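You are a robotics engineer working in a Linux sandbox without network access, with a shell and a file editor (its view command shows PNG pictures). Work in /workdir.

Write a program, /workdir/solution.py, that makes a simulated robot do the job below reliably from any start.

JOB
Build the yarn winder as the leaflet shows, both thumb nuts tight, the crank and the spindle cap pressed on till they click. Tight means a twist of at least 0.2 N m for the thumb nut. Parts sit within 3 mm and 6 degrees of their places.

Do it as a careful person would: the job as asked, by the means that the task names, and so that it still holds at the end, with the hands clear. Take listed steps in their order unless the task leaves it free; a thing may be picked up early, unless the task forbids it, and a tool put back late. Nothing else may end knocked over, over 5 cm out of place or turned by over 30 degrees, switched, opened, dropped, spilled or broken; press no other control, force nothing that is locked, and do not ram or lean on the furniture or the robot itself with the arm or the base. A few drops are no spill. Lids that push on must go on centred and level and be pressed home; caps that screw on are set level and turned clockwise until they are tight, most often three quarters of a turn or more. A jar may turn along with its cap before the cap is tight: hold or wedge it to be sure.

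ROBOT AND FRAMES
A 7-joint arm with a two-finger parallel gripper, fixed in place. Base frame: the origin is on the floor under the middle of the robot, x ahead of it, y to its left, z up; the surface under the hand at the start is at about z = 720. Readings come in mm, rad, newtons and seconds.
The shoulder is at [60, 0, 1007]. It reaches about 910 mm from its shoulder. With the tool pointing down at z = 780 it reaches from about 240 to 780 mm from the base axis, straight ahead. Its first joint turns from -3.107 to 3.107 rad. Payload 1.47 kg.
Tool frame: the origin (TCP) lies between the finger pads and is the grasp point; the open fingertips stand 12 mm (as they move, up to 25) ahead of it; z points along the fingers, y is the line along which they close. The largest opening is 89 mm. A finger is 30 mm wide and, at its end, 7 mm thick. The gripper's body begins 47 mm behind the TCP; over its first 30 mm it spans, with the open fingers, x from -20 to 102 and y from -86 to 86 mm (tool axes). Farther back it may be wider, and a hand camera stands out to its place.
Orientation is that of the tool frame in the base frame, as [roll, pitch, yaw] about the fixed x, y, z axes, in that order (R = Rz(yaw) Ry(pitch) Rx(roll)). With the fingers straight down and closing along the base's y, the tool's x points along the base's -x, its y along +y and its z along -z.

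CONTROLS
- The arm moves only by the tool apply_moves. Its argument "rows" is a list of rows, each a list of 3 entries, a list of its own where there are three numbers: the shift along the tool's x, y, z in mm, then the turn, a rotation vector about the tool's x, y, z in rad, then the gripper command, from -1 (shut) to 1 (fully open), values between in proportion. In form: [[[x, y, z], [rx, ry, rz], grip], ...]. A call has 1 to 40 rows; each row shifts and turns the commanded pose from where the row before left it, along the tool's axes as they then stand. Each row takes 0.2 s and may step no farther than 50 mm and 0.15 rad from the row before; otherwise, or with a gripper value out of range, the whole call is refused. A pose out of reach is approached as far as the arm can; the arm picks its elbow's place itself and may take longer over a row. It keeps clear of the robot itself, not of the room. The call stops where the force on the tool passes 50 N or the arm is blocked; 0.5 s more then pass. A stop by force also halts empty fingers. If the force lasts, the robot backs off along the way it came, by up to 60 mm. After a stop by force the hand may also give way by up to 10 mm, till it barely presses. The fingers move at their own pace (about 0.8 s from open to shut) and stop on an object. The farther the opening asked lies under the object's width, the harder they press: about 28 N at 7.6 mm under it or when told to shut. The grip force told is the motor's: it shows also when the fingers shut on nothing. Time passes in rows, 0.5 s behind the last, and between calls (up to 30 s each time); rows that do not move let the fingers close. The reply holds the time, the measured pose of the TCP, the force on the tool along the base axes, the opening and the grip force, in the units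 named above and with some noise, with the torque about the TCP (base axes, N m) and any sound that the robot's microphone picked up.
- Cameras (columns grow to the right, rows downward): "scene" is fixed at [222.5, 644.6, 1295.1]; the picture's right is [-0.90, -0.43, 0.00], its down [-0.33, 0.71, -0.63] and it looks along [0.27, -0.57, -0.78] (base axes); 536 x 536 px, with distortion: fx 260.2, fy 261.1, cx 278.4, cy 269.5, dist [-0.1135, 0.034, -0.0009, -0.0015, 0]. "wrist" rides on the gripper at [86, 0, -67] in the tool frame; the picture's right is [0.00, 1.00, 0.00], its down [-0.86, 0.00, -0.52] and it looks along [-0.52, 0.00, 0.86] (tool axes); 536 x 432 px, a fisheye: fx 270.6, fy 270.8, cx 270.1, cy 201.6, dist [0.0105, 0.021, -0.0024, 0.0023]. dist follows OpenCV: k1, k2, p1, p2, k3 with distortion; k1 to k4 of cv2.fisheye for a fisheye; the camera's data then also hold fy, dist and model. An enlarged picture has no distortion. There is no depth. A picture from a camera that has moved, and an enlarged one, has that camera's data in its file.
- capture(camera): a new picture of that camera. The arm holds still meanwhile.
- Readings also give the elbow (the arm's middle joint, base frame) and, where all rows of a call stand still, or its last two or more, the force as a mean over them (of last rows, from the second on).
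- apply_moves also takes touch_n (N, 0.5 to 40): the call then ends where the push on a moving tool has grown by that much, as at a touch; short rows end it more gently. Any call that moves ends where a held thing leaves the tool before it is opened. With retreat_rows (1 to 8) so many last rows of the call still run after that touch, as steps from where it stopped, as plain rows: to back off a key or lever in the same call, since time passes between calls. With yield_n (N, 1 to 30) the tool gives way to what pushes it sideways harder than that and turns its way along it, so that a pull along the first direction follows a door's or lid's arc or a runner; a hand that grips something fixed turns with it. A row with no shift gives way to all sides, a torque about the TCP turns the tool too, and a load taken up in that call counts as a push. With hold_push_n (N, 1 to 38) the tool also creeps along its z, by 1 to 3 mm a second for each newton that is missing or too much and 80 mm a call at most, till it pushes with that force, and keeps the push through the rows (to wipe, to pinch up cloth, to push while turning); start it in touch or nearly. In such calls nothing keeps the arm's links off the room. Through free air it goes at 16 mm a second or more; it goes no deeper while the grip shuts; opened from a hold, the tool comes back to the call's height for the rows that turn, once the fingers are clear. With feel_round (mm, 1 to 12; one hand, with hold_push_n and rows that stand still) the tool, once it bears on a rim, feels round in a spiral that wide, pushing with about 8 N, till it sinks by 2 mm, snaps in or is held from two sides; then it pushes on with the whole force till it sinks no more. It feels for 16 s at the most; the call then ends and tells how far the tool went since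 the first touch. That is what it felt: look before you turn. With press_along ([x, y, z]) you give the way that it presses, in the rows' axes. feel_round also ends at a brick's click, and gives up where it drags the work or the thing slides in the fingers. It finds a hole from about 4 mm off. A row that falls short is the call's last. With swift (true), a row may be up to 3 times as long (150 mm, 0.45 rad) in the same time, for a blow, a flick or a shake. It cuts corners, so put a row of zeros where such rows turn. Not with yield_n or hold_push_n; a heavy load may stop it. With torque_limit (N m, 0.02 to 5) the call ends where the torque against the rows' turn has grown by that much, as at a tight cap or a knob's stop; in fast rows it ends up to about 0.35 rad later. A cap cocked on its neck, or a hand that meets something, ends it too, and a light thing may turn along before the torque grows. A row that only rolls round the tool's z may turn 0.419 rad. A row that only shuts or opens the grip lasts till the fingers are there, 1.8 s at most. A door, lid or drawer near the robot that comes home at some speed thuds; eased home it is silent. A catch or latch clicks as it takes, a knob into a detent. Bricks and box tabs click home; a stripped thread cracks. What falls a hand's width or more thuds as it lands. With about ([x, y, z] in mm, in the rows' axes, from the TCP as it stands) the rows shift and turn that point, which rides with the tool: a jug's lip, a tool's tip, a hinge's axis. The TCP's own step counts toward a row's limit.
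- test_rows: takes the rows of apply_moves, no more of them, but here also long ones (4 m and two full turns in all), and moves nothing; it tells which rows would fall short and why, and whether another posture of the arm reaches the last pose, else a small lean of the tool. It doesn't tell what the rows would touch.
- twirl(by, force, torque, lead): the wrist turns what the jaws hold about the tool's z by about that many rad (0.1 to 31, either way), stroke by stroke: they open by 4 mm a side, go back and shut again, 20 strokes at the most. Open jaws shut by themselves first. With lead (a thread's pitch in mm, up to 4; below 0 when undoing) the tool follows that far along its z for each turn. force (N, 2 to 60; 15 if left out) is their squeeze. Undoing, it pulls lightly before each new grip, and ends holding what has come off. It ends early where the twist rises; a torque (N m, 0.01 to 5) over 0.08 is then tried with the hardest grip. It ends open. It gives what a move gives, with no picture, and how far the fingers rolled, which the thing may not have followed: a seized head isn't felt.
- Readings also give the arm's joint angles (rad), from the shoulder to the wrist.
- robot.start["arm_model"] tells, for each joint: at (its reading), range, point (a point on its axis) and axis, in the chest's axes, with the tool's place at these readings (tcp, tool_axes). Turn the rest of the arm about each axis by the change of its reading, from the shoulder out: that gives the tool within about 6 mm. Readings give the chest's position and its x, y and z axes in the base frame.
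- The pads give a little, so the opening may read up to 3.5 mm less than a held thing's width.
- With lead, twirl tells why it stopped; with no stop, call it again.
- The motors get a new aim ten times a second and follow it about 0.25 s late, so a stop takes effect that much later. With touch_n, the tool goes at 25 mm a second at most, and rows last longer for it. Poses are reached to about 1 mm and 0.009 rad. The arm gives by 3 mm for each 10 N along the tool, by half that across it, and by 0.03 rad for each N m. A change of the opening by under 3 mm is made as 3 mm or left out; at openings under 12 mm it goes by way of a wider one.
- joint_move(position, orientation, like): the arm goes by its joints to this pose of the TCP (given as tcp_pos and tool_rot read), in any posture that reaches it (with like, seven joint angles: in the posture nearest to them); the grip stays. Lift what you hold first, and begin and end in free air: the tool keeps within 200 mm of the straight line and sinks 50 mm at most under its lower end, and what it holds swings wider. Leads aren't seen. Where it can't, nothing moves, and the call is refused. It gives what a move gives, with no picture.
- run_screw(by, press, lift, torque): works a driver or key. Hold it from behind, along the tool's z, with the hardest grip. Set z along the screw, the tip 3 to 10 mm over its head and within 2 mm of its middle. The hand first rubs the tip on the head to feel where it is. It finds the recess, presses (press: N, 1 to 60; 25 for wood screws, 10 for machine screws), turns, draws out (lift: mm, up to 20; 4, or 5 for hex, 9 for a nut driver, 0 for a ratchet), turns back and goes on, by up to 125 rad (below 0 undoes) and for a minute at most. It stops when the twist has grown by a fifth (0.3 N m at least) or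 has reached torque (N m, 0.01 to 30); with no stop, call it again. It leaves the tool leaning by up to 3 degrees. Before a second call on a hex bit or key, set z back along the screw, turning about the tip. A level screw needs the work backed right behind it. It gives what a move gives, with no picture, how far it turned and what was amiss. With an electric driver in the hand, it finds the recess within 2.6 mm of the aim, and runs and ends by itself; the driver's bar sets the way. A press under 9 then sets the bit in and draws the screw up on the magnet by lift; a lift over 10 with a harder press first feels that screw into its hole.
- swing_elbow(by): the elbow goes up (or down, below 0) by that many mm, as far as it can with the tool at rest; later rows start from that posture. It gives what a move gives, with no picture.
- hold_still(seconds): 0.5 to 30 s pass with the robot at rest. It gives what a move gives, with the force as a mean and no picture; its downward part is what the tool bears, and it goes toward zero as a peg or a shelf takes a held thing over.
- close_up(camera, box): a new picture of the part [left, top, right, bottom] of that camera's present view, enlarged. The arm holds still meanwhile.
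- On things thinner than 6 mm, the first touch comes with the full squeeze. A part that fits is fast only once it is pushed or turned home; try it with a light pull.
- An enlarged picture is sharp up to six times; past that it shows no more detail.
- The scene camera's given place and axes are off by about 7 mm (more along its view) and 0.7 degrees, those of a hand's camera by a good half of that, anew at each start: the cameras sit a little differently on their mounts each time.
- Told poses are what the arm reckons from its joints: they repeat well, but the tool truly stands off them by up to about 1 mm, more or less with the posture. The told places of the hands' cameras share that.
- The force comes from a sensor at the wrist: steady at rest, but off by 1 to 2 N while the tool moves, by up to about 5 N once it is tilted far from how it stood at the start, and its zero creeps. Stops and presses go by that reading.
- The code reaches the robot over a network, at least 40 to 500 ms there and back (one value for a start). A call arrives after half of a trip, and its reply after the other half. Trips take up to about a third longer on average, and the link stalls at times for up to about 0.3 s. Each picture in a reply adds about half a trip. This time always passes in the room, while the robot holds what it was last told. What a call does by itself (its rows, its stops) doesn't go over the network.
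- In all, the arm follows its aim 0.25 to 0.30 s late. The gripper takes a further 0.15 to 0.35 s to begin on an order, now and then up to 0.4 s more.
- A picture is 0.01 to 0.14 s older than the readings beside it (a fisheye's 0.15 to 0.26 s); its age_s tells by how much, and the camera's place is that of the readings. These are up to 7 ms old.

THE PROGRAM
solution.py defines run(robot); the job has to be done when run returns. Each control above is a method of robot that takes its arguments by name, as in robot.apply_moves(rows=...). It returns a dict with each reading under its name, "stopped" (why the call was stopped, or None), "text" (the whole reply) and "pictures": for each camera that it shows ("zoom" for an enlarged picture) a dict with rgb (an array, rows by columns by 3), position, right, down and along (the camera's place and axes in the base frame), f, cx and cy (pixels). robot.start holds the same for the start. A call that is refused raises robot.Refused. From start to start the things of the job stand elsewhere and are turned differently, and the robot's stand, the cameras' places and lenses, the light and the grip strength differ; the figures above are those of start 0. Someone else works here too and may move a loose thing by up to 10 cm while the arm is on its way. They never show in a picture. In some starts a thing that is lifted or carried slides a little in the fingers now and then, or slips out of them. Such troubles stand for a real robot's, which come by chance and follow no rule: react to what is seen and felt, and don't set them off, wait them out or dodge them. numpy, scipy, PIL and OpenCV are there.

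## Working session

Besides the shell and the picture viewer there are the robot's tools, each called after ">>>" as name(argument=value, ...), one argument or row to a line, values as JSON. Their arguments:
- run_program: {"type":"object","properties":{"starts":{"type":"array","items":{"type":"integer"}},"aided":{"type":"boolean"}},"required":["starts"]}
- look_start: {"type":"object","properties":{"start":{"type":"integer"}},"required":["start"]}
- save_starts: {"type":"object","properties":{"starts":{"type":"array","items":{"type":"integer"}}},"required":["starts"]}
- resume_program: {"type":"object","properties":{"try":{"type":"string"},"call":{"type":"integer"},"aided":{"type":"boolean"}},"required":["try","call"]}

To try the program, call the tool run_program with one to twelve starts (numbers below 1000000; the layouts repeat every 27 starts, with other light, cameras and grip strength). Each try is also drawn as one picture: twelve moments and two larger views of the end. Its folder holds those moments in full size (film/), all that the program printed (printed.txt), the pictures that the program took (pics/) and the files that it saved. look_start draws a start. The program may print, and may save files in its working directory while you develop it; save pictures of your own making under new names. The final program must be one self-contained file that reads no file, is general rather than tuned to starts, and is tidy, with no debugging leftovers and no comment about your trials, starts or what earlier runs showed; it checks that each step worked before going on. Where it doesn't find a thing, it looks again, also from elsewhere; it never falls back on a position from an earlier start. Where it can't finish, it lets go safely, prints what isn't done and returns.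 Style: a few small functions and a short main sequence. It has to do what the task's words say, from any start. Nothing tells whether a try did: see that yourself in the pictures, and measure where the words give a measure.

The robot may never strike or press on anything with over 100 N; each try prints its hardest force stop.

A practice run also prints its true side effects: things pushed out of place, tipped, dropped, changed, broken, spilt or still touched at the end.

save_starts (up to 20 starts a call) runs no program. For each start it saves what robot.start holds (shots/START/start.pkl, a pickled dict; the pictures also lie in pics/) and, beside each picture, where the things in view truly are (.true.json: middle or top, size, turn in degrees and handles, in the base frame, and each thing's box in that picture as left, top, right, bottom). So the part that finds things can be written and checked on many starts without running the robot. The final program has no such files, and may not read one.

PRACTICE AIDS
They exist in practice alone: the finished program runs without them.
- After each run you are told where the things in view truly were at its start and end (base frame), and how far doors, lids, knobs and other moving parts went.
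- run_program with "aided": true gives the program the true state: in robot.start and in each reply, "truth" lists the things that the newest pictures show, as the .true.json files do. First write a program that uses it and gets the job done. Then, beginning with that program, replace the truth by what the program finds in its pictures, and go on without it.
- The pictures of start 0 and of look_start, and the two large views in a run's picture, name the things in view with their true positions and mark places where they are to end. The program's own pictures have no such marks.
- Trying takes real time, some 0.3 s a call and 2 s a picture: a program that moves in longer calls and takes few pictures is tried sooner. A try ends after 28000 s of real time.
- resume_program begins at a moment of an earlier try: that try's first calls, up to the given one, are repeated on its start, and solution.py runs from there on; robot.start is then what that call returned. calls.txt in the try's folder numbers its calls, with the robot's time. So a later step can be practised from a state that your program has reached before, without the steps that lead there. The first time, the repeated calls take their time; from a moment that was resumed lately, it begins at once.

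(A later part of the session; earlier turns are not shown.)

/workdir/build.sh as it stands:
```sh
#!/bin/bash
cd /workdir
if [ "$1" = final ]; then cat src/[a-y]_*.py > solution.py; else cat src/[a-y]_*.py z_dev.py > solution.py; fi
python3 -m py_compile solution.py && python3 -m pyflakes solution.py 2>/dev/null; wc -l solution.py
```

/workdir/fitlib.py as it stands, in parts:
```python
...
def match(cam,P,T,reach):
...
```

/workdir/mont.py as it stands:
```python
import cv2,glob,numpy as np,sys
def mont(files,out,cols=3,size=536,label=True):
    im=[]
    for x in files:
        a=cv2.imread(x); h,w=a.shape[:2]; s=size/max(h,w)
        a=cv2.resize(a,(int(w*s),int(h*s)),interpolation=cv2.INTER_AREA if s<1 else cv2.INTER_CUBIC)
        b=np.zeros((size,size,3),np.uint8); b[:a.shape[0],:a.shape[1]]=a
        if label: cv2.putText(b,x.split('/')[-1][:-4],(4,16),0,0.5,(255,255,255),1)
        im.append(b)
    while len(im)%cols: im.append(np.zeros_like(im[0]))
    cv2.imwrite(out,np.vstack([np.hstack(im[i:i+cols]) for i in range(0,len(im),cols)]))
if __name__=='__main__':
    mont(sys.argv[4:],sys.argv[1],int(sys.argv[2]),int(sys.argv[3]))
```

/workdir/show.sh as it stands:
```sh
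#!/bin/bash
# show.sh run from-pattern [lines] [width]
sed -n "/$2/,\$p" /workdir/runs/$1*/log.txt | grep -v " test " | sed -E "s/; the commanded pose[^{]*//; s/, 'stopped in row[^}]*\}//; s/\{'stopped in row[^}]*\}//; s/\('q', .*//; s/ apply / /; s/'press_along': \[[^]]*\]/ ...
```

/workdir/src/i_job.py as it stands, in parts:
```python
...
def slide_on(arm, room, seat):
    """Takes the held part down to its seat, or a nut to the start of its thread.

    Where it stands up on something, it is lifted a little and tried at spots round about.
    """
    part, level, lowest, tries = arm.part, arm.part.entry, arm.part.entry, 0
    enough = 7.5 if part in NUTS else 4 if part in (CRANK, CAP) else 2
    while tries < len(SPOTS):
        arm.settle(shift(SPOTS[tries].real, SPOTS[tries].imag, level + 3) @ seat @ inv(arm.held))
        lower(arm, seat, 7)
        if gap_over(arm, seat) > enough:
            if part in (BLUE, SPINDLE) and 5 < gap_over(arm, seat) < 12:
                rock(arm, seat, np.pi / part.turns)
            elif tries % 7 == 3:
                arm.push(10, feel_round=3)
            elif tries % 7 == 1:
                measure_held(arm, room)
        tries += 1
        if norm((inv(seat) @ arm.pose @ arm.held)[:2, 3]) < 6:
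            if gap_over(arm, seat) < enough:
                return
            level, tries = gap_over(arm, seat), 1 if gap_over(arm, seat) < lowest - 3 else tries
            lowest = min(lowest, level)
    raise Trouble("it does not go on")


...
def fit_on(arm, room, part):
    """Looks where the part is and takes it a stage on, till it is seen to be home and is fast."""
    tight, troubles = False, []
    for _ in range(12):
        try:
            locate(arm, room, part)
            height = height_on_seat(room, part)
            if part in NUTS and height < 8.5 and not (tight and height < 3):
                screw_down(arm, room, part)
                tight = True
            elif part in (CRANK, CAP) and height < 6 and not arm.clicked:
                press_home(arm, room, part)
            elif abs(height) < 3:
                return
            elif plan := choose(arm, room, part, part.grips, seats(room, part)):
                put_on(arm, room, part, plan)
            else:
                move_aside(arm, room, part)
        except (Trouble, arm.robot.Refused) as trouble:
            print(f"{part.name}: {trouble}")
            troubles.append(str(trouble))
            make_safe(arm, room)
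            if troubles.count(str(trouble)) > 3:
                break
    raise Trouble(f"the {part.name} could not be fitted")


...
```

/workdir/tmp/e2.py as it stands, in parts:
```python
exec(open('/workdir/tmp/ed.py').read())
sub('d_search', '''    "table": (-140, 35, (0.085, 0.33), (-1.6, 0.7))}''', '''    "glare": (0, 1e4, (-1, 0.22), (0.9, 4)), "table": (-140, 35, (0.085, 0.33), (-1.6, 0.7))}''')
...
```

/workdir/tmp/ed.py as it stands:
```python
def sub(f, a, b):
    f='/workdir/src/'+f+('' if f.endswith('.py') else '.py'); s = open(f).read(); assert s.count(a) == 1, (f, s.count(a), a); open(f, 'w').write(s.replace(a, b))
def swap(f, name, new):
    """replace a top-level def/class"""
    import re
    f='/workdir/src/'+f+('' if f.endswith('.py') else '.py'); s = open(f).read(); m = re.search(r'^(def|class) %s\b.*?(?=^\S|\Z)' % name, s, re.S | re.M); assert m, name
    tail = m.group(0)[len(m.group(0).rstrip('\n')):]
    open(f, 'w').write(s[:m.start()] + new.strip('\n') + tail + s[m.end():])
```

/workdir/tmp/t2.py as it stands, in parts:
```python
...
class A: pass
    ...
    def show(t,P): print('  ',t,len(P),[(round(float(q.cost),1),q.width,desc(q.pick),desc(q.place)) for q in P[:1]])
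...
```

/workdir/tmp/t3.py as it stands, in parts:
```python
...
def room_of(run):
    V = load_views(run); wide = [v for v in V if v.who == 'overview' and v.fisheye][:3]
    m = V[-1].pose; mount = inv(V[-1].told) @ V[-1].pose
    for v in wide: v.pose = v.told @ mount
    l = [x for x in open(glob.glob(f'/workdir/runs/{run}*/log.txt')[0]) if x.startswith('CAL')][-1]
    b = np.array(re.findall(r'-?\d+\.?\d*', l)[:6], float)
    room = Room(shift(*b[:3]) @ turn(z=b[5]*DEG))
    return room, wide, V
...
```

>>> run_program(
  starts=[1,2],
)

```text
start 1: the program ran to its end; ended at 1492 s after 750 calls; force stops 0; side effects: none; picture: runs/022_start1/film.png
truly, at the start (base frame, mm): red gear middle [224.0, 439.0, 747.0], turned 139.0 degrees; blue gear middle [546.0, 528.0, 735.0], turned 144.0 degrees; spindle gear middle [637.0, 452.0, 796.0], turned 21.0 degrees; gear bridge middle [362.0, 308.0, 734.0], turned -40.0 degrees; cone platter middle [835.0, 284.0, 729.0], turned -95.0 degrees; winding cone middle [565.0, 202.0, 761.0], turned 168.0 degrees; tall yarn guide middle [685.0, 161.0, 794.0], turned 50.0 degrees; short yarn guide middle [646.0, 115.0, 772.0], turned 50.0 degrees; thumb nut middle [393.0, 666.0, 727.0], turned 3.0 degrees; thumb nut middle [679.0, 294.0, 727.0], turned 114.0 degrees; winder crank middle [466.0, 335.0, 740.0], turned 44.0 degrees; spindle cap middle [516.0, 267.0, 729.0], turned 127.0 degrees; guide block middle [665.0, 138.0, 732.0], turned -40.0 degrees
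truly, at the end (base frame, mm): red gear middle [477.0, 463.0, 772.0], turned 149.0 degrees; blue gear middle [524.0, 417.0, 760.0], turned 135.0 degrees; spindle gear middle [554.0, 386.0, 821.0], turned 16.0 degrees; gear bridge middle [512.0, 428.0, 762.0], turned -45.0 degrees; cone platter middle [554.0, 386.0, 797.0], turned 11.0 degrees; winding cone middle [554.0, 386.0, 847.0], turned -161.0 degrees; tall yarn guide middle [646.0, 338.0, 792.0], turned 134.0 degrees; short yarn guide middle [603.0, 295.0, 770.0], turned 134.0 degrees; thumb nut middle [435.0, 506.0, 773.0], turned -22.0 degrees; thumb nut middle [590.0, 350.0, 773.0], turned 93.0 degrees; winder crank middle [461.0, 447.0, 808.0], turned -45.0 degrees; spindle cap middle [554.0, 386.0, 898.0], turned 144.0 degrees; guide block middle [665.0, 138.0, 732.0], turned -40.0 degrees; bridge rest middle [362.0, 308.0, 725.0], turned -40.0 degrees
red gear: it has moved
The yarn winder is built.

start 2: the program ran to its end; ended at 1538 s after 805 calls; force stops 0; side effects: none; picture: runs/022_start2/film.png
truly, at the start (base frame, mm): red gear middle [245.0, 536.0, 747.0], turned 30.0 degrees; blue gear middle [368.0, 646.0, 735.0], turned -115.0 degrees; spindle gear middle [661.0, 151.0, 796.0], turned 168.0 degrees; gear bridge middle [228.0, 343.0, 734.0], turned -41.0 degrees; cone platter middle [377.0, 351.0, 729.0], turned -1.0 degrees; winding cone middle [656.0, 299.0, 761.0], turned -36.0 degrees; tall yarn guide middle [505.0, 167.0, 794.0], turned 41.0 degrees; short yarn guide middle [460.0, 127.0, 772.0], turned 41.0 degrees; thumb nut middle [165.0, 576.0, 727.0], turned -135.0 degrees; thumb nut middle [512.0, 510.0, 727.0], turned 99.0 degrees; winder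 crank middle [468.0, 241.0, 730.0], turned -169.0 degrees; spindle cap middle [604.0, 259.0, 729.0], turned 31.0 degrees; bridge rest middle [228.0, 343.0, 725.0], turned -41.0 degrees; guide block middle [482.0, 147.0, 732.0], turned -49.0 degrees; green braiding bobbin middle [97.0, 617.0, 738.0], turned -45.0 degrees; red braiding bobbin middle [141.0, 679.0, 738.0], turned -45.0 degrees
truly, at the end (base frame, mm): red gear middle [407.0, 464.0, 772.0], turned 45.0 degrees; blue gear middle [454.0, 417.0, 760.0], turned -113.0 degrees; gear bridge middle [442.0, 428.0, 762.0], turned -45.0 degrees; cone platter middle [483.0, 386.0, 797.0], turned -152.0 degrees; winding cone middle [484.0, 387.0, 847.0], turned -22.0 degrees; tall yarn guide middle [575.0, 337.0, 792.0], turned 134.0 degrees; short yarn guide middle [532.0, 295.0, 770.0], turned -45.0 degrees; thumb nut middle [520.0, 350.0, 773.0], turned -83.0 degrees; thumb nut middle [364.0, 506.0, 773.0], turned 45.0 degrees; winder crank middle [390.0, 447.0, 808.0], turned -45.0 degrees; spindle cap middle [484.0, 386.0, 898.0], turned 46.0 degrees; guide block middle [482.0, 147.0, 732.0], turned -49.0 degrees; leaflet middle [677.0, 595.0, 853.0], turned -39.0 degrees; bridge rest middle [228.0, 343.0, 725.0], turned -41.0 degrees
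The yarn winder is built.
```

```bash
cd /workdir && cat > brief.py <<'EOF'
import sys, glob, re
for run in sys.argv[1:]:
  for d in sorted(glob.glob(f'/workdir/runs/{run}*')):
    out = []; 
    for l in open(d + '/log.txt'):
        l = l.replace('thumb nut', 'nut')
        if l.startswith('PLAN'):
            m = re.match(r"PLAN (.*?) (None|\('([\d.]+)'.*l(-?\d+)\.\d\).*l(-?\d+)\.\d\).*)", l)
            nm = m.group(1).split()[0] if 'nut' in l or 'guide' in l or 'gear' in m.group(1).split()[-1] else m.group(1).split()[-1]
            out.append(f"|{nm}:-" if m.group(2) == 'None' else f"|{nm} c{float(m.group(3)):.0f}" + (f" l{m.group(4)}/{m.group(5)}" if int(m.group(4)) or int(m.group(5)) else ''))
        elif l.startswith('GAP'): out.append('g%.0f' % float(l.strip().rstrip(']').split()[-1].lstrip('[')))
        elif l.startswith('PEAK'): out.append('P' + l.split()[1][1:])
        elif l.startswith('IDENT'): out.append('ID' + l.split()[-1][1:4])
        elif l.startswith('AT') and ' inf ' not in l: out.append('=' + re.search(r' (-?\d+\.\d) \[', l).group(1))
        elif l.startswith('HELD'):
            v = [float(x) for x in re.findall(r'-?\d+\.\d*', l)]
            if (v[0]**2 + v[2]**2) ** .5 > 3: out.append('s%.0f' % (v[0]**2 + v[2]**2) ** .5)
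        else:
            if 'feel_round' in l: out.append('FR')
            if 'rock' in l: out.append('ROCK')
            if "'heard'" in l: out.append(re.search(r"'heard': '([^']*)", l).group(1).upper())
            if 'left the tool' in l: out.append('SLIP')
            if 'leant' in l: out.append('LEANT')
            if 'press_home' in l and 'hold_push' in l: out.append('PH')
            if 'untangle joint' in l: out.append('UT')
            if 'fell short' in l or 'blocked' in l or 'force passed' in l: out.append('SHORT#' + l.split()[0][1:])
    print(d.split('/')[-1], ' '.join(out))
EOF
python3 brief.py 022
```

```text
022_start1 |red c3 |red c3 g-0 =-0.2 |blue c5 l10/10 g-0 =-0.2 |spindle c3 l10/10 g1 =-0.1 |bridge c8 g0 =0.3 |left c7 l10/10 g7 =5.8 P.26 P.31 =0.4 |right c6 g7 =5.5 P.30 =-0.5 |crank c5 g10 g10 g11 g11 FR =2.6 SNAP PH =-0.0 |platter c17 l40/40 g-1 =-1.2 |cone c2 g-1 =-0.4 |cap c4 g0 SNAP =0.3 |tall c3 g-1 =-0.1 |short c3 l10/10 g-1 =0.1
022_start2 |red c2 g-0 =-0.4 |blue c5 l10/10 g0 =-0.7 |spindle c2 g1 =-0.8 |bridge c7 g17 g0 =-0.3 |left c4 g6 =5.6 P.24 P.31 =-1.1 |right c6 g6 =5.3 P.19 P.34 =-0.9 |crank:- |crank c23 l52/-40 g-0 |crank c4 g11 g11 g11 g10 FR =1.7 SNAP PH =-0.6 |platter c21 l40/40 g99 g-2 UT =-2.8 |cone c2 g-0 =-0.8 |cap c4 g1 SNAP =-0.1 |tall c3 g15 g-1 =-0.6 |short c3 g13 g12 g13 g-3 =-1.2
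```

```bash
cd /workdir && ls runs/022_start1/film | head -20; python3 -c "
import cv2,glob,numpy as np
a=cv2.imread('/workdir/runs/022_start1/film.png'); b=cv2.imread('/workdir/runs/022_start2/film.png')
cv2.imwrite('/workdir/tmp/a.png', np.vstack([a[600:], b[600:]]))"
```

```text
00_0s.png
01_63s.png
02_97s.png
03_154s.png
04_242s.png
05_337s.png
06_525s.png
07_689s.png
08_852s.png
09_1053s.png
10_1239s.png
11_1492s.png
```

View /workdir/tmp/a.png

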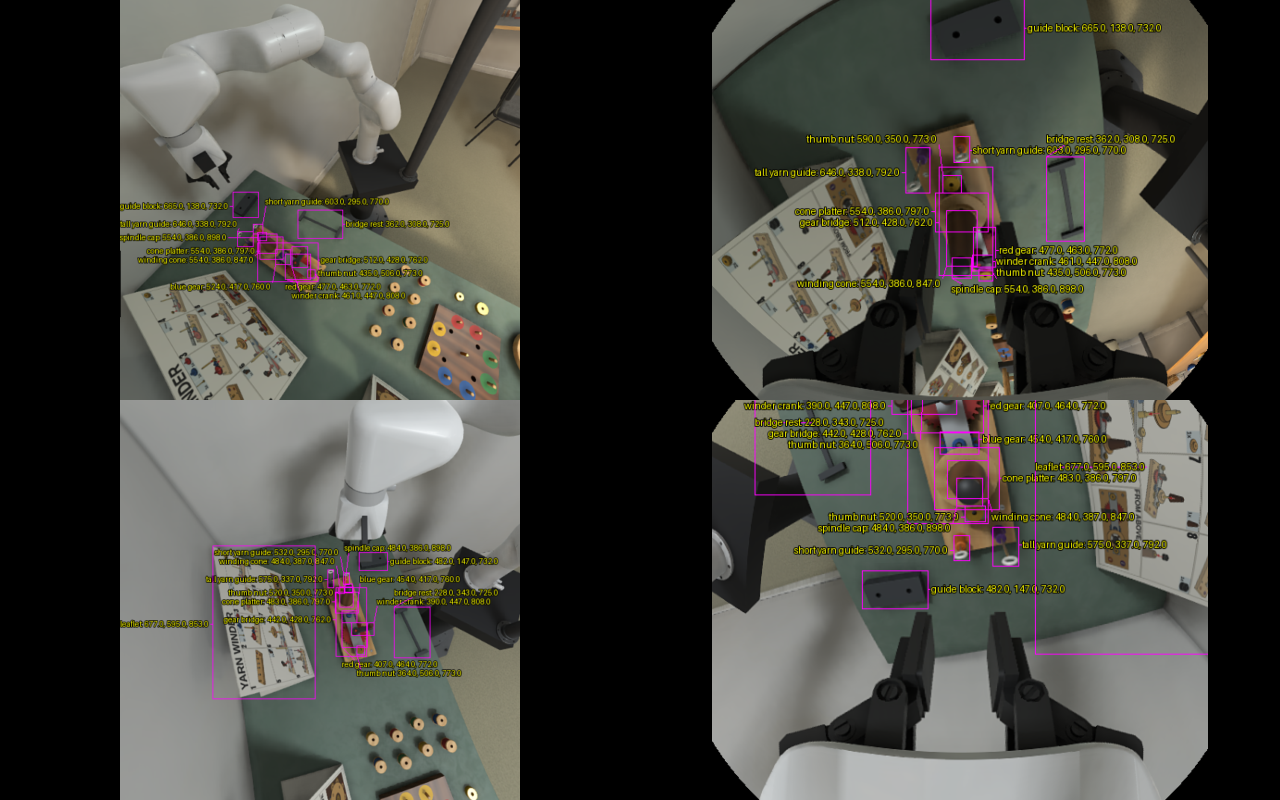

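```bash
cd /workdir && for s in 1 2; do tac runs/022_start$s/log.txt | sed -n '1,/HELD winder crank/d;p' >/dev/null; awk '/PLAN winder crank/{n=NR} {a[NR]=$0} /AT cone platter/{if(!e)e=NR} END{for(i=n;i<e;i++)print a[i]}' runs/022_start$s/log.txt | grep -vE " test |approach|hover" | sed -E "s/; the commanded pose[^{]*//; s/, 'stopped in row[^}]*\}//; s/\{'stopped in row[^}]*\}//; s/\('q', .*//; s/ apply / /; s/'press_along': \[[^]]*\]//; s/the force on the tool changed by as much as was asked/TOUCH/; s/ T \[[^]]*\]//" | cut -c1-200 | tail -n +5 | head -26; echo; done
```

```text
  fit50 still_there winder crank [ -0.04  -0.18 -35.75   0.     0.    -4.47] sup 0.48 [449.19 351.35 719.95]
  #517 take<put_on 1  t1106 (449.6 351.9 746.0 h133.9 l-0.4) F [-0.1, -0.4, 0.2] w 24.0   
  fit51 measure_held winder crank [-0.39 -0.05  0.25  0.13 -2.99 -0.93] sup 0.49 [475.11 463.52 820.15]
HELD winder crank [-0.98 -0.23  0.21 -0.26  3.48 -2.72]
  #524 reach_down<put_on 2 {'touch_n': 6} t1117 (477.2 464.7 838.1 h45.3 l-0.4) F [0.0, -0.1, 0.0] w 24.0   
  fit52 put_on red gear [ 0.21 -0.1   0.12] sup 0.69 [476.48 463.8  745.25]
  #527 settle<slide_on 2  t1120 (477.5 465.0 829.7 h45.3 l-0.4) F [-0.2, -0.3, 0.0] w 24.0   
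  #528 lower<slide_on 12 {'touch_n': 7} t1123 (477.5 464.5 824.6 h45.3 l-0.4) F [-0.4, -0.4, -0.1] w 24.0 stopped in row 9: TOUCH 
GAP winder crank [ 0.15  0.17 10.22]
  #529 settle<slide_on 2  t1124 (477.7 464.6 827.7 h44.8 l-0.6) F [-0.1, -0.2, -0.3] w 24.0   
  #530 lower<slide_on 11 {'touch_n': 7} t1126 (477.9 464.6 824.8 h44.8 l-0.7) F [-0.5, -0.6, 0.3] w 24.0 stopped in row 8: TOUCH 
GAP winder crank [ 0.17  0.4  10.43]
  fit53 measure_held winder crank [-0.29 -0.02  0.23 -0.14 -3.2  -0.47] sup 0.51 [476.2  463.46 798.64]
HELD winder crank [ -0.76  -0.12   0.13  -0.29 -11.47  -0.36]
  #533 settle<slide_on 2  t1130 (477.9 464.5 828.6 h45.0 l-0.2) F [-0.2, -0.3, -0.2] w 24.0   
  #534 settle<slide_on 1  t1131 (479.5 465.2 827.2 h45.0 l0.3) F [-0.2, -0.5, -0.2] w 24.0   
  #535 settle<slide_on 1  t1132 (479.3 464.3 828.4 h45.0 l0.3) F [-0.2, -0.3, -0.1] w 24.0   
  #536 lower<slide_on 11 {'touch_n': 7} t1135 (479.1 465.0 825.8 h45.0 l0.2) F [-0.3, -0.4, 0.6] w 24.0 stopped in row 9: TOUCH 
GAP winder crank [ 0.75  1.06 11.28]
  #537 settle<slide_on 2  t1136 (476.5 464.0 828.8 h45.5 l-0.0) F [-0.1, -0.3, -0.2] w 24.0   
  #538 settle<slide_on 1  t1137 (476.9 464.7 828.6 h45.0 l-0.2) F [-0.1, -0.3, -0.1] w 24.0   
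  #539 lower<slide_on 12 {'touch_n': 7} t1140 (477.1 465.4 825.4 h45.0 l-0.3) F [-0.6, -1.0, 0.3] w 24.0 stopped in row 9: TOUCH 
GAP winder crank [-0.81 -0.31 10.9 ]
  #540 slide_on<put_on 10 {'hold_push_n': 10, , 'feel_round': 3} t1146 (477.5 463.9 815.3 h45.1 l0.8) F [-0.5, -0.4, 1.6] w 24.0 stopped in row 10: it sank and bears again, or is held from two sides{'
  #541 put_on<fit_on 10 {'hold_push_n': 19, } t1149 (479.1 466.1 808.1 h45.1 l1.3) F [-3.3, -3.9, 16.0] w 24.0   
  #542 let_go<put_on 1  t1152 (478.9 465.9 808.2 h45.0 l1.3) F [-0.2, -0.4, 0.1] w 38.9   

  fit52 still_there winder crank [-0.14 -0.21 -2.57 -0.    0.   -1.32] sup 0.52 [212.06 501.77 719.98]
  #549 take<put_on 1  t1129 (212.3 502.2 746.0 h134.5 l-0.1) F [-1.1, -0.7, -0.7] w 24.0   
  fit53 measure_held winder crank [ 0.16  0.11 -0.18  0.09  2.54  1.64] sup 0.56 [405.38 461.94 817.17]
HELD winder crank [ -1.66   0.6    1.21   0.2  -11.27  -6.5 ]
  #557 reach_down<put_on 2 {'touch_n': 6} t1140 (407.4 464.4 839.2 h44.6 l0.5) F [-0.8, -0.8, -0.9] w 24.0   
  fit54 put_on red gear [ 0.55 -0.32  0.09] sup 0.75 [406.91 462.75 745.05]
  #560 settle<slide_on 2  t1143 (407.6 464.9 829.5 h44.6 l0.5) F [-0.8, -0.9, -1.0] w 24.0   
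  #561 lower<slide_on 12 {'touch_n': 7} t1146 (407.9 465.1 826.3 h44.6 l0.5) F [-0.9, -0.7, -0.3] w 24.0 stopped in row 9: TOUCH 
GAP winder crank [-0.42  0.71 11.09]
  #562 settle<slide_on 2  t1147 (407.6 463.1 829.4 h44.1 l0.5) F [-0.8, -0.9, -1.0] w 24.0   
  #563 settle<slide_on 1  t1148 (407.9 464.9 829.0 h44.1 l0.5) F [-0.8, -0.9, -1.0] w 24.0   
  #564 lower<slide_on 11 {'touch_n': 7} t1151 (408.0 465.4 826.2 h44.1 l0.5) F [-0.7, -0.9, -0.3] w 24.0 stopped in row 9: TOUCH 
GAP winder crank [-0.58  0.96 10.99]
  fit55 measure_held winder crank [ 0.08 -0.03 -0.09  0.7   1.44 -0.03] sup 0.60 [407.52 464.41 799.2 ]
HELD winder crank [ 0.71 -0.22 -0.24  1.27  1.2   4.4 ]
  #567 settle<slide_on 2  t1154 (407.9 462.9 829.5 h44.6 l1.0) F [-0.9, -0.7, -0.9] w 24.0   
  #568 settle<slide_on 1  t1155 (408.2 464.0 827.8 h45.1 l0.3) F [-1.0, -0.8, -1.0] w 24.0   
  #569 lower<slide_on 11 {'touch_n': 7} t1158 (408.4 464.4 826.1 h45.1 l0.4) F [-1.0, -1.3, -0.1] w 24.0 stopped in row 9: TOUCH 
GAP winder crank [ 0.38  1.24 11.14]
  #570 settle<slide_on 2  t1159 (406.6 462.8 829.4 h44.6 l0.5) F [-0.7, -0.7, -1.1] w 24.0   
  #571 settle<slide_on 1  t1160 (405.9 463.9 828.9 h44.6 l0.4) F [-0.9, -0.6, -1.1] w 24.0   
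  #572 lower<slide_on 11 {'touch_n': 7} t1163 (406.6 464.4 825.3 h44.6 l0.4) F [-1.1, -1.1, -0.2] w 24.0 stopped in row 9: TOUCH 
GAP winder crank [-1.09 -0.04 10.33]
  #573 slide_on<put_on 10 {'hold_push_n': 10, , 'feel_round': 3} t1166 (406.5 463.8 815.3 h44.6 l0.6) F [-1.1, -0.9, -0.2] w 24.0 stopped in row 10: it sank and bears again, or is held from two sides{
  #574 put_on<fit_on 10 {'hold_push_n': 19, } t1169 (408.9 465.9 807.0 h44.6 l1.2) F [-2.6, -3.9, 15.4] w 24.0   
  #575 let_go<put_on 1  t1171 (408.8 465.7 807.2 h44.6 l1.2) F [-0.8, -1.0, -0.8] w 38.8   
```

```bash
cd /workdir && cat > tmp/e3.py <<'EOF'
exec(open('/workdir/tmp/ed.py').read())
sub('i_job', "elif tries % 7 == 3:", "elif tries % 7 == 2:")
sub('i_job', "elif abs(height) < 3:", "elif -6 < height < 3:")
EOF
python3 tmp/e3.py && ./build.sh && cp -r src tmp/src_v4
```

```text
1631 solution.py
```

>>> run_program(
  starts=[4,5,6,7,8,9],
)

```text
start 4: the program ran to its end; ended at 1858 s after 765 calls; force stops 0; side effects: none; picture: runs/023_start4/film.png
truly, at the start (base frame, mm): red gear middle [272.0, 409.0, 747.0], turned -39.0 degrees; blue gear middle [285.0, 549.0, 735.0], turned -130.0 degrees; spindle gear middle [662.0, 172.0, 796.0], turned -110.0 degrees; gear bridge middle [403.0, 171.0, 734.0], turned -50.0 degrees; cone platter middle [559.0, 150.0, 729.0], turned 47.0 degrees; winding cone middle [846.0, 214.0, 761.0], turned 51.0 degrees; tall yarn guide middle [646.0, 40.0, 794.0], turned 65.0 degrees; short yarn guide middle [620.0, -14.0, 772.0], turned 65.0 degrees; thumb nut middle [380.0, 470.0, 727.0], turned -26.0 degrees; thumb nut middle [667.0, 324.0, 727.0], turned 26.0 degrees; winder crank middle [720.0, 229.0, 730.0], turned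 98.0 degrees; spindle cap middle [376.0, 365.0, 729.0], turned -137.0 degrees; guide block middle [633.0, 13.0, 732.0], turned -25.0 degrees; bridge rest middle [403.0, 171.0, 725.0], turned -50.0 degrees
truly, at the end (base frame, mm): red gear middle [477.0, 393.0, 772.0], turned -59.0 degrees; blue gear middle [524.0, 346.0, 760.0], turned -157.0 degrees; spindle gear middle [555.0, 316.0, 821.0], turned -75.0 degrees; gear bridge middle [512.0, 357.0, 762.0], turned -45.0 degrees; cone platter middle [559.0, 150.0, 729.0], turned 47.0 degrees; winding cone middle [846.0, 214.0, 761.0], turned 51.0 degrees; tall yarn guide middle [646.0, 40.0, 794.0], turned 65.0 degrees; short yarn guide middle [620.0, -14.0, 772.0], turned 65.0 degrees; thumb nut middle [590.0, 280.0, 773.0], turned 69.0 degrees; thumb nut middle [435.0, 435.0, 773.0], turned -177.0 degrees; winder crank middle [461.0, 374.0, 808.0], turned -43.0 degrees; spindle cap middle [376.0, 365.0, 729.0], turned -137.0 degrees; leaflet middle [696.0, 512.0, 853.0], turned -49.0 degrees; bridge rest middle [403.0, 172.0, 725.0], turned -50.0 degrees
winder crank: it is nowhere to be seen
winder crank: it is nowhere to be seen
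winder crank: it is nowhere to be seen
winder crank: the hand met something
winder crank: it is nowhere to be seen
Stopped: the winder crank could not be fitted. Not done: winder crank, cone platter, winding cone, spindle cap, tall yarn guide, short yarn guide.

start 5: the program ran to its end; ended at 1503 s after 812 calls; force stops 0; side effects: none; picture: runs/023_start5/film.png
truly, at the start (base frame, mm): red gear middle [168.0, 610.0, 747.0], turned 99.0 degrees; blue gear middle [208.0, 481.0, 735.0], turned -68.0 degrees; spindle gear middle [622.0, 337.0, 796.0], turned -26.0 degrees; gear bridge middle [212.0, 340.0, 734.0], turned -33.0 degrees; cone platter middle [366.0, 211.0, 729.0], turned 166.0 degrees; winding cone middle [550.0, 258.0, 761.0], turned -143.0 degrees; tall yarn guide middle [554.0, 136.0, 794.0], turned 21.0 degrees; short yarn guide middle [499.0, 114.0, 772.0], turned 21.0 degrees; thumb nut middle [177.0, 258.0, 727.0], turned 47.0 degrees; thumb nut middle [408.0, 573.0, 727.0], turned -66.0 degrees; winder crank middle [485.0, 429.0, 730.0], turned -23.0 degrees; spindle cap middle [273.0, 179.0, 729.0], turned -1.0 degrees; guide block middle [527.0, 125.0, 732.0], turned -69.0 degrees; bridge rest middle [212.0, 340.0, 725.0], turned -33.0 degrees
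truly, at the end (base frame, mm): red gear middle [336.0, 463.0, 772.0], turned 58.0 degrees; blue gear middle [383.0, 417.0, 760.0], turned -90.0 degrees; spindle gear middle [413.0, 386.0, 821.0], turned 16.0 degrees; gear bridge middle [372.0, 428.0, 762.0], turned -45.0 degrees; cone platter middle [413.0, 386.0, 797.0], turned -29.0 degrees; winding cone middle [413.0, 386.0, 847.0], turned -128.0 degrees; tall yarn guide middle [504.0, 338.0, 792.0], turned -44.0 degrees; short yarn guide middle [462.0, 295.0, 770.0], turned 135.0 degrees; thumb nut middle [449.0, 350.0, 773.0], turned 74.0 degrees; thumb nut middle [293.0, 506.0, 773.0], turned -121.0 degrees; winder crank middle [320.0, 447.0, 808.0], turned -44.0 degrees; spindle cap middle [413.0, 386.0, 898.0], turned -1.0 degrees; guide block middle [525.0, 124.0, 732.0], turned -69.0 degrees; leaflet middle [637.0, 540.0, 853.0], turned -48.0 degrees; bridge rest middle [212.0, 340.0, 725.0], turned -33.0 degrees
blue gear: it has moved
The yarn winder is built.

start 6: the program ran to its end; ended at 1406 s after 753 calls; force stops 0; side effects: none; picture: runs/023_start6/film.png
truly, at the start (base frame, mm): red gear middle [474.0, 242.0, 747.0], turned 111.0 degrees; blue gear middle [652.0, 350.0, 735.0], turned -100.0 degrees; spindle gear middle [685.0, 97.0, 796.0], turned 108.0 degrees; gear bridge middle [347.0, 212.0, 734.0], turned -42.0 degrees; cone platter middle [744.0, 239.0, 729.0], turned 134.0 degrees; winding cone middle [791.0, 153.0, 761.0], turned 172.0 degrees; tall yarn guide middle [595.0, 59.0, 794.0], turned 44.0 degrees; short yarn guide middle [552.0, 18.0, 772.0], turned 44.0 degrees; thumb nut middle [614.0, 133.0, 727.0], turned 13.0 degrees; thumb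 nut middle [376.0, 553.0, 727.0], turned -130.0 degrees; winder crank middle [519.0, 107.0, 730.0], turned 144.0 degrees; spindle cap middle [570.0, 174.0, 729.0], turned 11.0 degrees; guide block middle [574.0, 39.0, 732.0], turned -46.0 degrees; bridge rest middle [347.0, 212.0, 725.0], turned -42.0 degrees
truly, at the end (base frame, mm): red gear middle [477.0, 393.0, 772.0], turned 122.0 degrees; blue gear middle [524.0, 346.0, 760.0], turned -90.0 degrees; spindle gear middle [554.0, 315.0, 821.0], turned 134.0 degrees; gear bridge middle [512.0, 358.0, 762.0], turned -45.0 degrees; cone platter middle [554.0, 315.0, 797.0], turned 134.0 degrees; winding cone middle [554.0, 315.0, 847.0], turned -173.0 degrees; tall yarn guide middle [646.0, 267.0, 792.0], turned 134.0 degrees; short yarn guide middle [603.0, 225.0, 770.0], turned 134.0 degrees; thumb nut middle [590.0, 280.0, 773.0], turned 155.0 degrees; thumb nut middle [435.0, 435.0, 773.0], turned -168.0 degrees; winder crank middle [461.0, 376.0, 808.0], turned -45.0 degrees; spindle cap middle [554.0, 315.0, 898.0], turned -5.0 degrees; guide block middle [573.0, 39.0, 732.0], turned -47.0 degrees; bridge rest middle [348.0, 213.0, 725.0], turned -42.0 degrees
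The yarn winder is built.

start 7: the program ran to its end; ended at 1549 s after 881 calls; force stops 0; side effects: none; picture: runs/023_start7/film.png
truly, at the start (base frame, mm): red gear middle [230.0, 429.0, 747.0], turned 93.0 degrees; blue gear middle [492.0, 503.0, 735.0], turned -33.0 degrees; spindle gear middle [675.0, 259.0, 796.0], turned 70.0 degrees; gear bridge middle [351.0, 217.0, 734.0], turned -47.0 degrees; cone platter middle [580.0, 213.0, 729.0], turned -50.0 degrees; winding cone middle [759.0, 316.0, 761.0], turned 48.0 degrees; tall yarn guide middle [523.0, 122.0, 794.0], turned 48.0 degrees; short yarn guide middle [482.0, 78.0, 772.0], turned 48.0 degrees; thumb nut middle [164.0, 628.0, 727.0], turned -10.0 degrees; thumb nut middle [563.0, 458.0, 727.0], turned 38.0 degrees; winder crank middle [405.0, 288.0, 730.0], turned 93.0 degrees; spindle cap middle [653.0, 120.0, 729.0], turned 121.0 degrees; bridge rest middle [351.0, 217.0, 725.0], turned -47.0 degrees; guide block middle [503.0, 100.0, 732.0], turned -42.0 degrees
truly, at the end (base frame, mm): red gear middle [407.0, 464.0, 772.0], turned 109.0 degrees; blue gear middle [454.0, 416.0, 760.0], turned 0.0 degrees; spindle gear middle [483.0, 386.0, 821.0], turned 105.0 degrees; gear bridge middle [442.0, 429.0, 762.0], turned -45.0 degrees; cone platter middle [483.0, 386.0, 797.0], turned -35.0 degrees; winding cone middle [484.0, 386.0, 847.0], turned 62.0 degrees; tall yarn guide middle [575.0, 338.0, 792.0], turned 135.0 degrees; short yarn guide middle [532.0, 295.0, 770.0], turned -46.0 degrees; thumb nut middle [520.0, 350.0, 773.0], turned -32.0 degrees; thumb nut middle [364.0, 506.0, 773.0], turned 87.0 degrees; winder crank middle [390.0, 448.0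, 808.0], turned -47.0 degrees; spindle cap middle [483.0, 386.0, 898.0], turned 31.0 degrees; guide block middle [502.0, 100.0, 732.0], turned -42.0 degrees; bridge rest middle [351.0, 217.0, 725.0], turned -48.0 degrees; leaflet middle [639.0, 595.0, 853.0], turned -41.0 degrees
The yarn winder is built.

start 8: the program ran to its end; ended at 1732 s after 887 calls; force stops 0; side effects: none; picture: runs/023_start8/film.png
truly, at the start (base frame, mm): red gear middle [172.0, 477.0, 747.0], turned -92.0 degrees; blue gear middle [271.0, 576.0, 735.0], turned 151.0 degrees; spindle gear middle [625.0, 38.0, 796.0], turned 29.0 degrees; gear bridge middle [334.0, 250.0, 734.0], turned -42.0 degrees; cone platter middle [515.0, 189.0, 729.0], turned -132.0 degrees; winding cone middle [711.0, 307.0, 761.0], turned 6.0 degrees; tall yarn guide middle [550.0, 81.0, 794.0], turned 38.0 degrees; short yarn guide middle [503.0, 44.0, 772.0], turned 38.0 degrees; thumb nut middle [537.0, 501.0, 727.0], turned -81.0 degrees; thumb nut middle [251.0, 423.0, 727.0], turned -48.0 degrees; winder crank middle [424.0, 285.0, 730.0], turned 93.0 degrees; spindle cap middle [654.0, 397.0, 729.0], turned -3.0 degrees; bridge rest middle [334.0, 250.0, 725.0], turned -42.0 degrees; green braiding bobbin middle [132.0, 582.0, 738.0], turned -45.0 degrees; guide block middle [527.0, 63.0, 732.0], turned -52.0 degrees; leaflet middle [747.0, 511.0, 853.0], turned -43.0 degrees
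truly, at the end (base frame, mm): red gear middle [442.0, 428.0, 772.0], turned -83.0 degrees; blue gear middle [489.0, 381.0, 760.0], turned 112.0 degrees; gear bridge middle [477.0, 393.0, 762.0], turned -45.0 degrees; cone platter middle [519.0, 351.0, 797.0], turned -104.0 degrees; winding cone middle [519.0, 351.0, 847.0], turned 5.0 degrees; tall yarn guide middle [610.0, 302.0, 792.0], turned 135.0 degrees; short yarn guide middle [568.0, 260.0, 770.0], turned 135.0 degrees; thumb nut middle [399.0, 470.0, 773.0], turned -156.0 degrees; thumb nut middle [555.0, 315.0, 773.0], turned -6.0 degrees; winder crank middle [426.0, 412.0, 808.0], turned -45.0 degrees; spindle cap middle [519.0, 351.0, 898.0], turned 43.0 degrees; leaflet middle [747.0, 511.0, 853.0], turned -43.0 degrees; bridge rest middle [334.0, 250.0, 725.0], turned -42.0 degrees; guide block middle [526.0, 62.0, 732.0], turned -52.0 degrees
right thumb nut: it has moved
The yarn winder is built.

start 9: the program ran to its end; ended at 1618 s after 866 calls; force stops 0; side effects: none; picture: runs/023_start9/film.png
truly, at the start (base frame, mm): red gear middle [267.0, 380.0, 747.0], turned 141.0 degrees; blue gear middle [345.0, 463.0, 735.0], turned 54.0 degrees; spindle gear middle [844.0, 202.0, 796.0], turned -35.0 degrees; gear bridge middle [383.0, 165.0, 734.0], turned -43.0 degrees; cone platter middle [755.0, 128.0, 729.0], turned -90.0 degrees; winding cone middle [701.0, -59.0, 761.0], turned -4.0 degrees; tall yarn guide middle [557.0, 89.0, 794.0], turned 76.0 degrees; short yarn guide middle [543.0, 30.0, 772.0], turned 76.0 degrees; thumb nut middle [315.0, 310.0, 727.0], turned 104.0 degrees; thumb nut middle [508.0, 222.0, 727.0], turned 127.0 degrees; winder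 crank middle [497.0, 519.0, 730.0], turned -10.0 degrees; spindle cap middle [617.0, -21.0, 729.0], turned 151.0 degrees; guide block middle [550.0, 59.0, 732.0], turned -14.0 degrees; bridge rest middle [383.0, 165.0, 725.0], turned -43.0 degrees
truly, at the end (base frame, mm): red gear middle [513.0, 357.0, 772.0], turned 96.0 degrees; blue gear middle [560.0, 310.0, 760.0], turned 24.0 degrees; spindle gear middle [590.0, 280.0, 821.0], turned 10.0 degrees; gear bridge middle [548.0, 322.0, 762.0], turned -45.0 degrees; cone platter middle [590.0, 280.0, 797.0], turned 57.0 degrees; winding cone middle [590.0, 280.0, 847.0], turned -97.0 degrees; tall yarn guide middle [681.0, 232.0, 792.0], turned 133.0 degrees; short yarn guide middle [639.0, 189.0, 770.0], turned 132.0 degrees; thumb nut middle [470.0, 400.0, 773.0], turned 81.0 degrees; thumb nut middle [626.0, 244.0, 773.0], turned -162.0 degrees; winder crank middle [496.0, 341.0, 808.0], turned -47.0 degrees; spindle cap middle [590.0, 280.0, 898.0], turned -178.0 degrees; guide block middle [549.0, 60.0, 732.0], turned -14.0 degrees; bridge rest middle [383.0, 165.0, 725.0], turned -43.0 degrees
red gear: it has moved
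The yarn winder is built.
```

```bash
cd /workdir; python3 brief.py 023; awk '/PLAN winder crank/{n=NR} {a[NR]=$0} END{for(i=n;i<NR;i++)print a[i]}' runs/023_start4/log.txt | grep -E "fit|^[A-Z]|slide_on|lower|heard|press_home" | sed -E "s/; the commanded pose[^{]*//; s/, 'stopped in row[^}]*\}//; s/\{'stopped in row[^}]*\}//; s/\('q', .*//; s/ apply / /; s/'press_along': \[[^]]*\]//; s/the force on the tool changed by as much as was asked/TOUCH/; s/ T \[[^]]*\]//" | cut -c1-170 | head -50
```

```text
023_start4 |red c2 g-0 =-0.1 |blue c4 g0 =0.0 |spindle c2 g-0 =0.3 |bridge c8 g1 =0.3 |left c6 g6 =6.0 P.27 P.37 =-0.2 |right c6 g7 =5.3 SLIP P.29 =-0.2 |crank:- |crank:- |crank c24 l4/4 g-0 |crank:- |crank c22 l62/-30 g-0 |crank c4 g11 g11 g11 FR UT ID.23 ID.17 ID.32 ID.21 UT ID.17 ID.31 ID.31 ID.21 UT ID.21 ID.21 ID.21 ID.28 ID.18 UT ID.26 ID.20 ID.53 |crank c5 l-3/-0 UT ID.21 ID.20 ID.26
023_start5 |red c2 g0 =0.4 |blue c4 |blue c4 g0 =0.0 |spindle c2 g0 =-0.5 |bridge c7 g0 =0.1 |left c4 g7 =6.0 P.25 P.29 =0.0 |right c7 g6 =5.9 P.30 =-0.1 UT ID.52 |crank:- |crank:- |crank c36 l2/2 g-0 |crank:- |crank c22 l62/-30 g1 |crank c4 g2 UT ID.60 =2.0 SNAP PH =0.2 |platter c16 l40/40 LEANT SHORT#635 LEANT g-1 UT =-1.1 |cone c2 g-0 =-0.3 |cap c5 g2 SNAP =0.5 |tall c3 g-1 =-0.2 |short c3 g13 g13 g14 FR =-0.6
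023_start6 |red c3 g-0 =-0.1 |blue c4 g-0 =0.0 |spindle c2 g0 =-0.8 |bridge c8 g0 =0.1 |left c4 g6 =5.7 P.01 P.31 =-0.8 |right c6 g5 =5.4 P.04 P.31 =-0.4 |crank:- |crank:- |crank c26 l-4/-4 g0 |crank:- |crank c22 l52/-40 g-1 |crank c4 g1 SNAP =0.4 |platter c21 l40/40 s3 g-2 =-1.6 |cone c4 l10/10 g81 g83 g-1 =-0.7 |cap c4 g3 SNAP =-0.0 |tall c2 g-1 =-0.8 |short c2 g14 g15 g15 FR =-0.2
023_start7 |red c3 g0 =-0.3 |blue c5 g-0 =-0.2 |spindle c2 g1 =-0.3 |bridge c8 g17 g0 =0.3 |left c4 g6 =5.8 P.25 P.25 P.26 =-0.7 UT ID.23 ID.23 ID.72 |right c6 g7 =5.6 P.09 SLIP P.28 =0.1 |crank:- |crank:- |crank c24 l4/4 g-0 |crank:- |crank c22 l62/-30 g-1 |crank c4 g2 UT ID.15 ID.59 =1.6 SNAP PH =0.0 |platter c17 l40/40 s4 g-2 =-0.8 |cone c4 l20/20 g82 g82 g-1 =-0.4 |cap c6 g3 SNAP =0.9 |tall c2 g-1 =0.1 |short c3 s4 g12 g12 g9 FR =-0.4
023_start8 |red c3 g-0 =-0.4 |blue c4 g1 =-0.0 |spindle c2 g1 =0.1 |bridge c7 g0 =0.0 |left c4 g7 =6.4 P.22 P.27 P.32 =-0.2 |right c6 |right c6 g7 =6.1 P.01 P.00 P.01 P.19 P.22 P.29 =0.1 |crank:- |crank:- |crank c24 l4/4 s3 g1 |crank:- |crank c22 l62/-30 g-1 |crank c4 g2 SNAP =0.9 |platter c16 l40/40 g-0 =-0.8 |cone c3 l10/10 g0 =-0.1 |cap c5 g9 g8 g8 FR g1 SNAP =0.6 |tall c3 g-1 =0.1 |short c2 g1 =0.5
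023_start9 |red c3 |red c3 g0 =0.1 |blue c4 g-1 =-0.7 UT ID.40 |spindle c6 l30/30 g-1 =-1.1 |bridge c8 g0 =0.3 |left c4 g5 =5.2 P.26 P.31 =-0.6 |right c6 g6 =5.7 P.04 P.31 =-0.6 |crank:- |crank:- |crank c24 l-4/-4 g-0 |crank:- |crank c22 l52/-40 g-0 |crank c4 g11 g11 g11 FR =1.5 SNAP PH =-0.1 |platter c16 l40/40 g-2 =-1.3 |cone c6 l-10/-10 g82 g82 g-1 =-0.7 |cap c4 s3 g7 g7 g7 FR g7 g7 g7 g7 g7 g7 g8 FR g8 g8 g0 SNAP =0.4 |tall c2 g-1 =-1.1 |short c2 s4 g13 g13 g13 FR =-0.7
PLAN winder crank ('5.1', 24, '(475.7 389.2 817.5 h-70.2 l-3.8)', '(478.0 391.5 815.6 h45.0 l-0.0)')
  fit95 still_there winder crank [ 0.32 -0.09  1.01  0.    0.   -7.28] sup 0.28 [478.42 391.93 790.38]
  #719 make_safe<fit_on 1  t1723 (475.8 389.4 823.2 h-70.6 l-3.7) F [0.1, 0.6, 0.3] w 46.9   
  fit96 best_fit winder crank [ 0.   -0.   -0.   -0.    0.   -0.24] sup 0.31 [478.97 392.19 789.45]
  fit97 best_fit winder crank [  3.94  -0.37  -0.77   0.     0.   -36.93] sup 0.18 [438.28 342.04 720.  ]
  fit98 best_fit winder crank [ 0.52  1.02 -0.42 -0.   -0.   22.3 ] sup 0.22 [419.51 334.86 732.  ]
  fit99 best_fit winder crank [ 3.25  3.68 -2.44 -0.   -0.   -3.3 ] sup 0.21 [438.61 346.06 738.12]
  fit100 best_fit winder crank [-6.6  -5.15  1.58  0.    0.08 34.62] sup 0.25 [440.07 355.27 785.76]
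IDENT winder crank [462.33 401.14 766.  ] (array([438.61, 346.06, 738.12]), np.float64(-0.8660254037818794)) 0.2136505337137925
  fit101 best_fit winder crank [ 0.09 -0.09  0.47  0.   -0.   -0.56] sup 0.20 [531.16 304.12 760.12]
  fit102 best_fit winder crank [-0.21  0.24  1.11  0.01 -0.02 27.91] sup 0.27 [478.12 391.68 789.96]
IDENT winder crank [498.33 347.14 784.12] (array([531.08, 304.23, 760.12]), np.float64(-0.8660254037801386)) 0.2014038671667759
  fit103 best_fit winder crank [-0.05 -0.01  0.63  0.   -0.   -0.7 ] sup 0.26 [488.38 339.05 754.  ]
  fit104 best_fit winder crank [-0.11 -0.38 -5.72  0.1  -0.07 24.19] sup 0.30 [480.96 390.99 776.44]
IDENT winder crank [522.33 383.14 754.  ] (array([488.38, 339.05, 754.  ]), np.float64(-0.03480577329267388)) 0.26072972644994286
  #761 make_safe<fit_on 1  t1852 (555.3 387.1 914.4 h38.0 l0.1) F [0.0, 0.3, 0.3] w 54.9   
```

```bash
cd /workdir && grep -nE "fit.*winder crank" runs/023_start4/log.txt | sed -n '14,22p' | cut -c1-140; python3 mont.py tmp/a.png 3 540 $(grep -E "fit.*winder crank" runs/023_start4/log.txt | sed -n '13,17p' | sed -E 's/ *fit([0-9]+) .*/\1/' | xargs printf "runs/023_start4/fit%03d.jpg ") runs/023_start4/fit096.jpg
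```

```text
525:  fit60 best_fit winder crank [-0.02  0.07  0.19  0.   -0.   -3.1 ] sup 0.39 [477.32 390.85 790.87]
526:  fit61 best_fit winder crank [-0.01 -0.09 -0.02  0.    0.    2.29] sup 0.13 [430.7  335.09 732.  ]
527:  fit62 best_fit winder crank [  2.37   0.14   0.24   0.     0.   -21.89] sup 0.07 [449.84 330.2  732.  ]
536:  fit63 best_fit winder crank [-0.03 -0.02  1.11 -0.   -0.   -1.85] sup 0.14 [485.19 344.4  754.  ]
537:  fit64 best_fit winder crank [-2.32 -2.19  6.55  0.01  0.09 12.08] sup 0.24 [439.88 354.99 784.22]
541:  fit65 best_fit winder crank [-5.3   1.99  0.65 -0.    0.   -9.65] sup 0.18 [469.75 392.35 784.12]
542:  fit66 best_fit winder crank [ -3.53  -0.12  10.35  -0.05   0.01 -27.47] sup 0.23 [475.17 392.51 804.33]
546:  fit67 best_fit winder crank [ 2.54  7.6  -3.78 -0.    0.   36.95] sup 0.20 [483.6  353.98 720.  ]
547:  fit68 best_fit winder crank [ 0.83  3.36 -0.88 -0.14  0.06 15.99] sup 0.15 [486.69 345.72 719.92]
```

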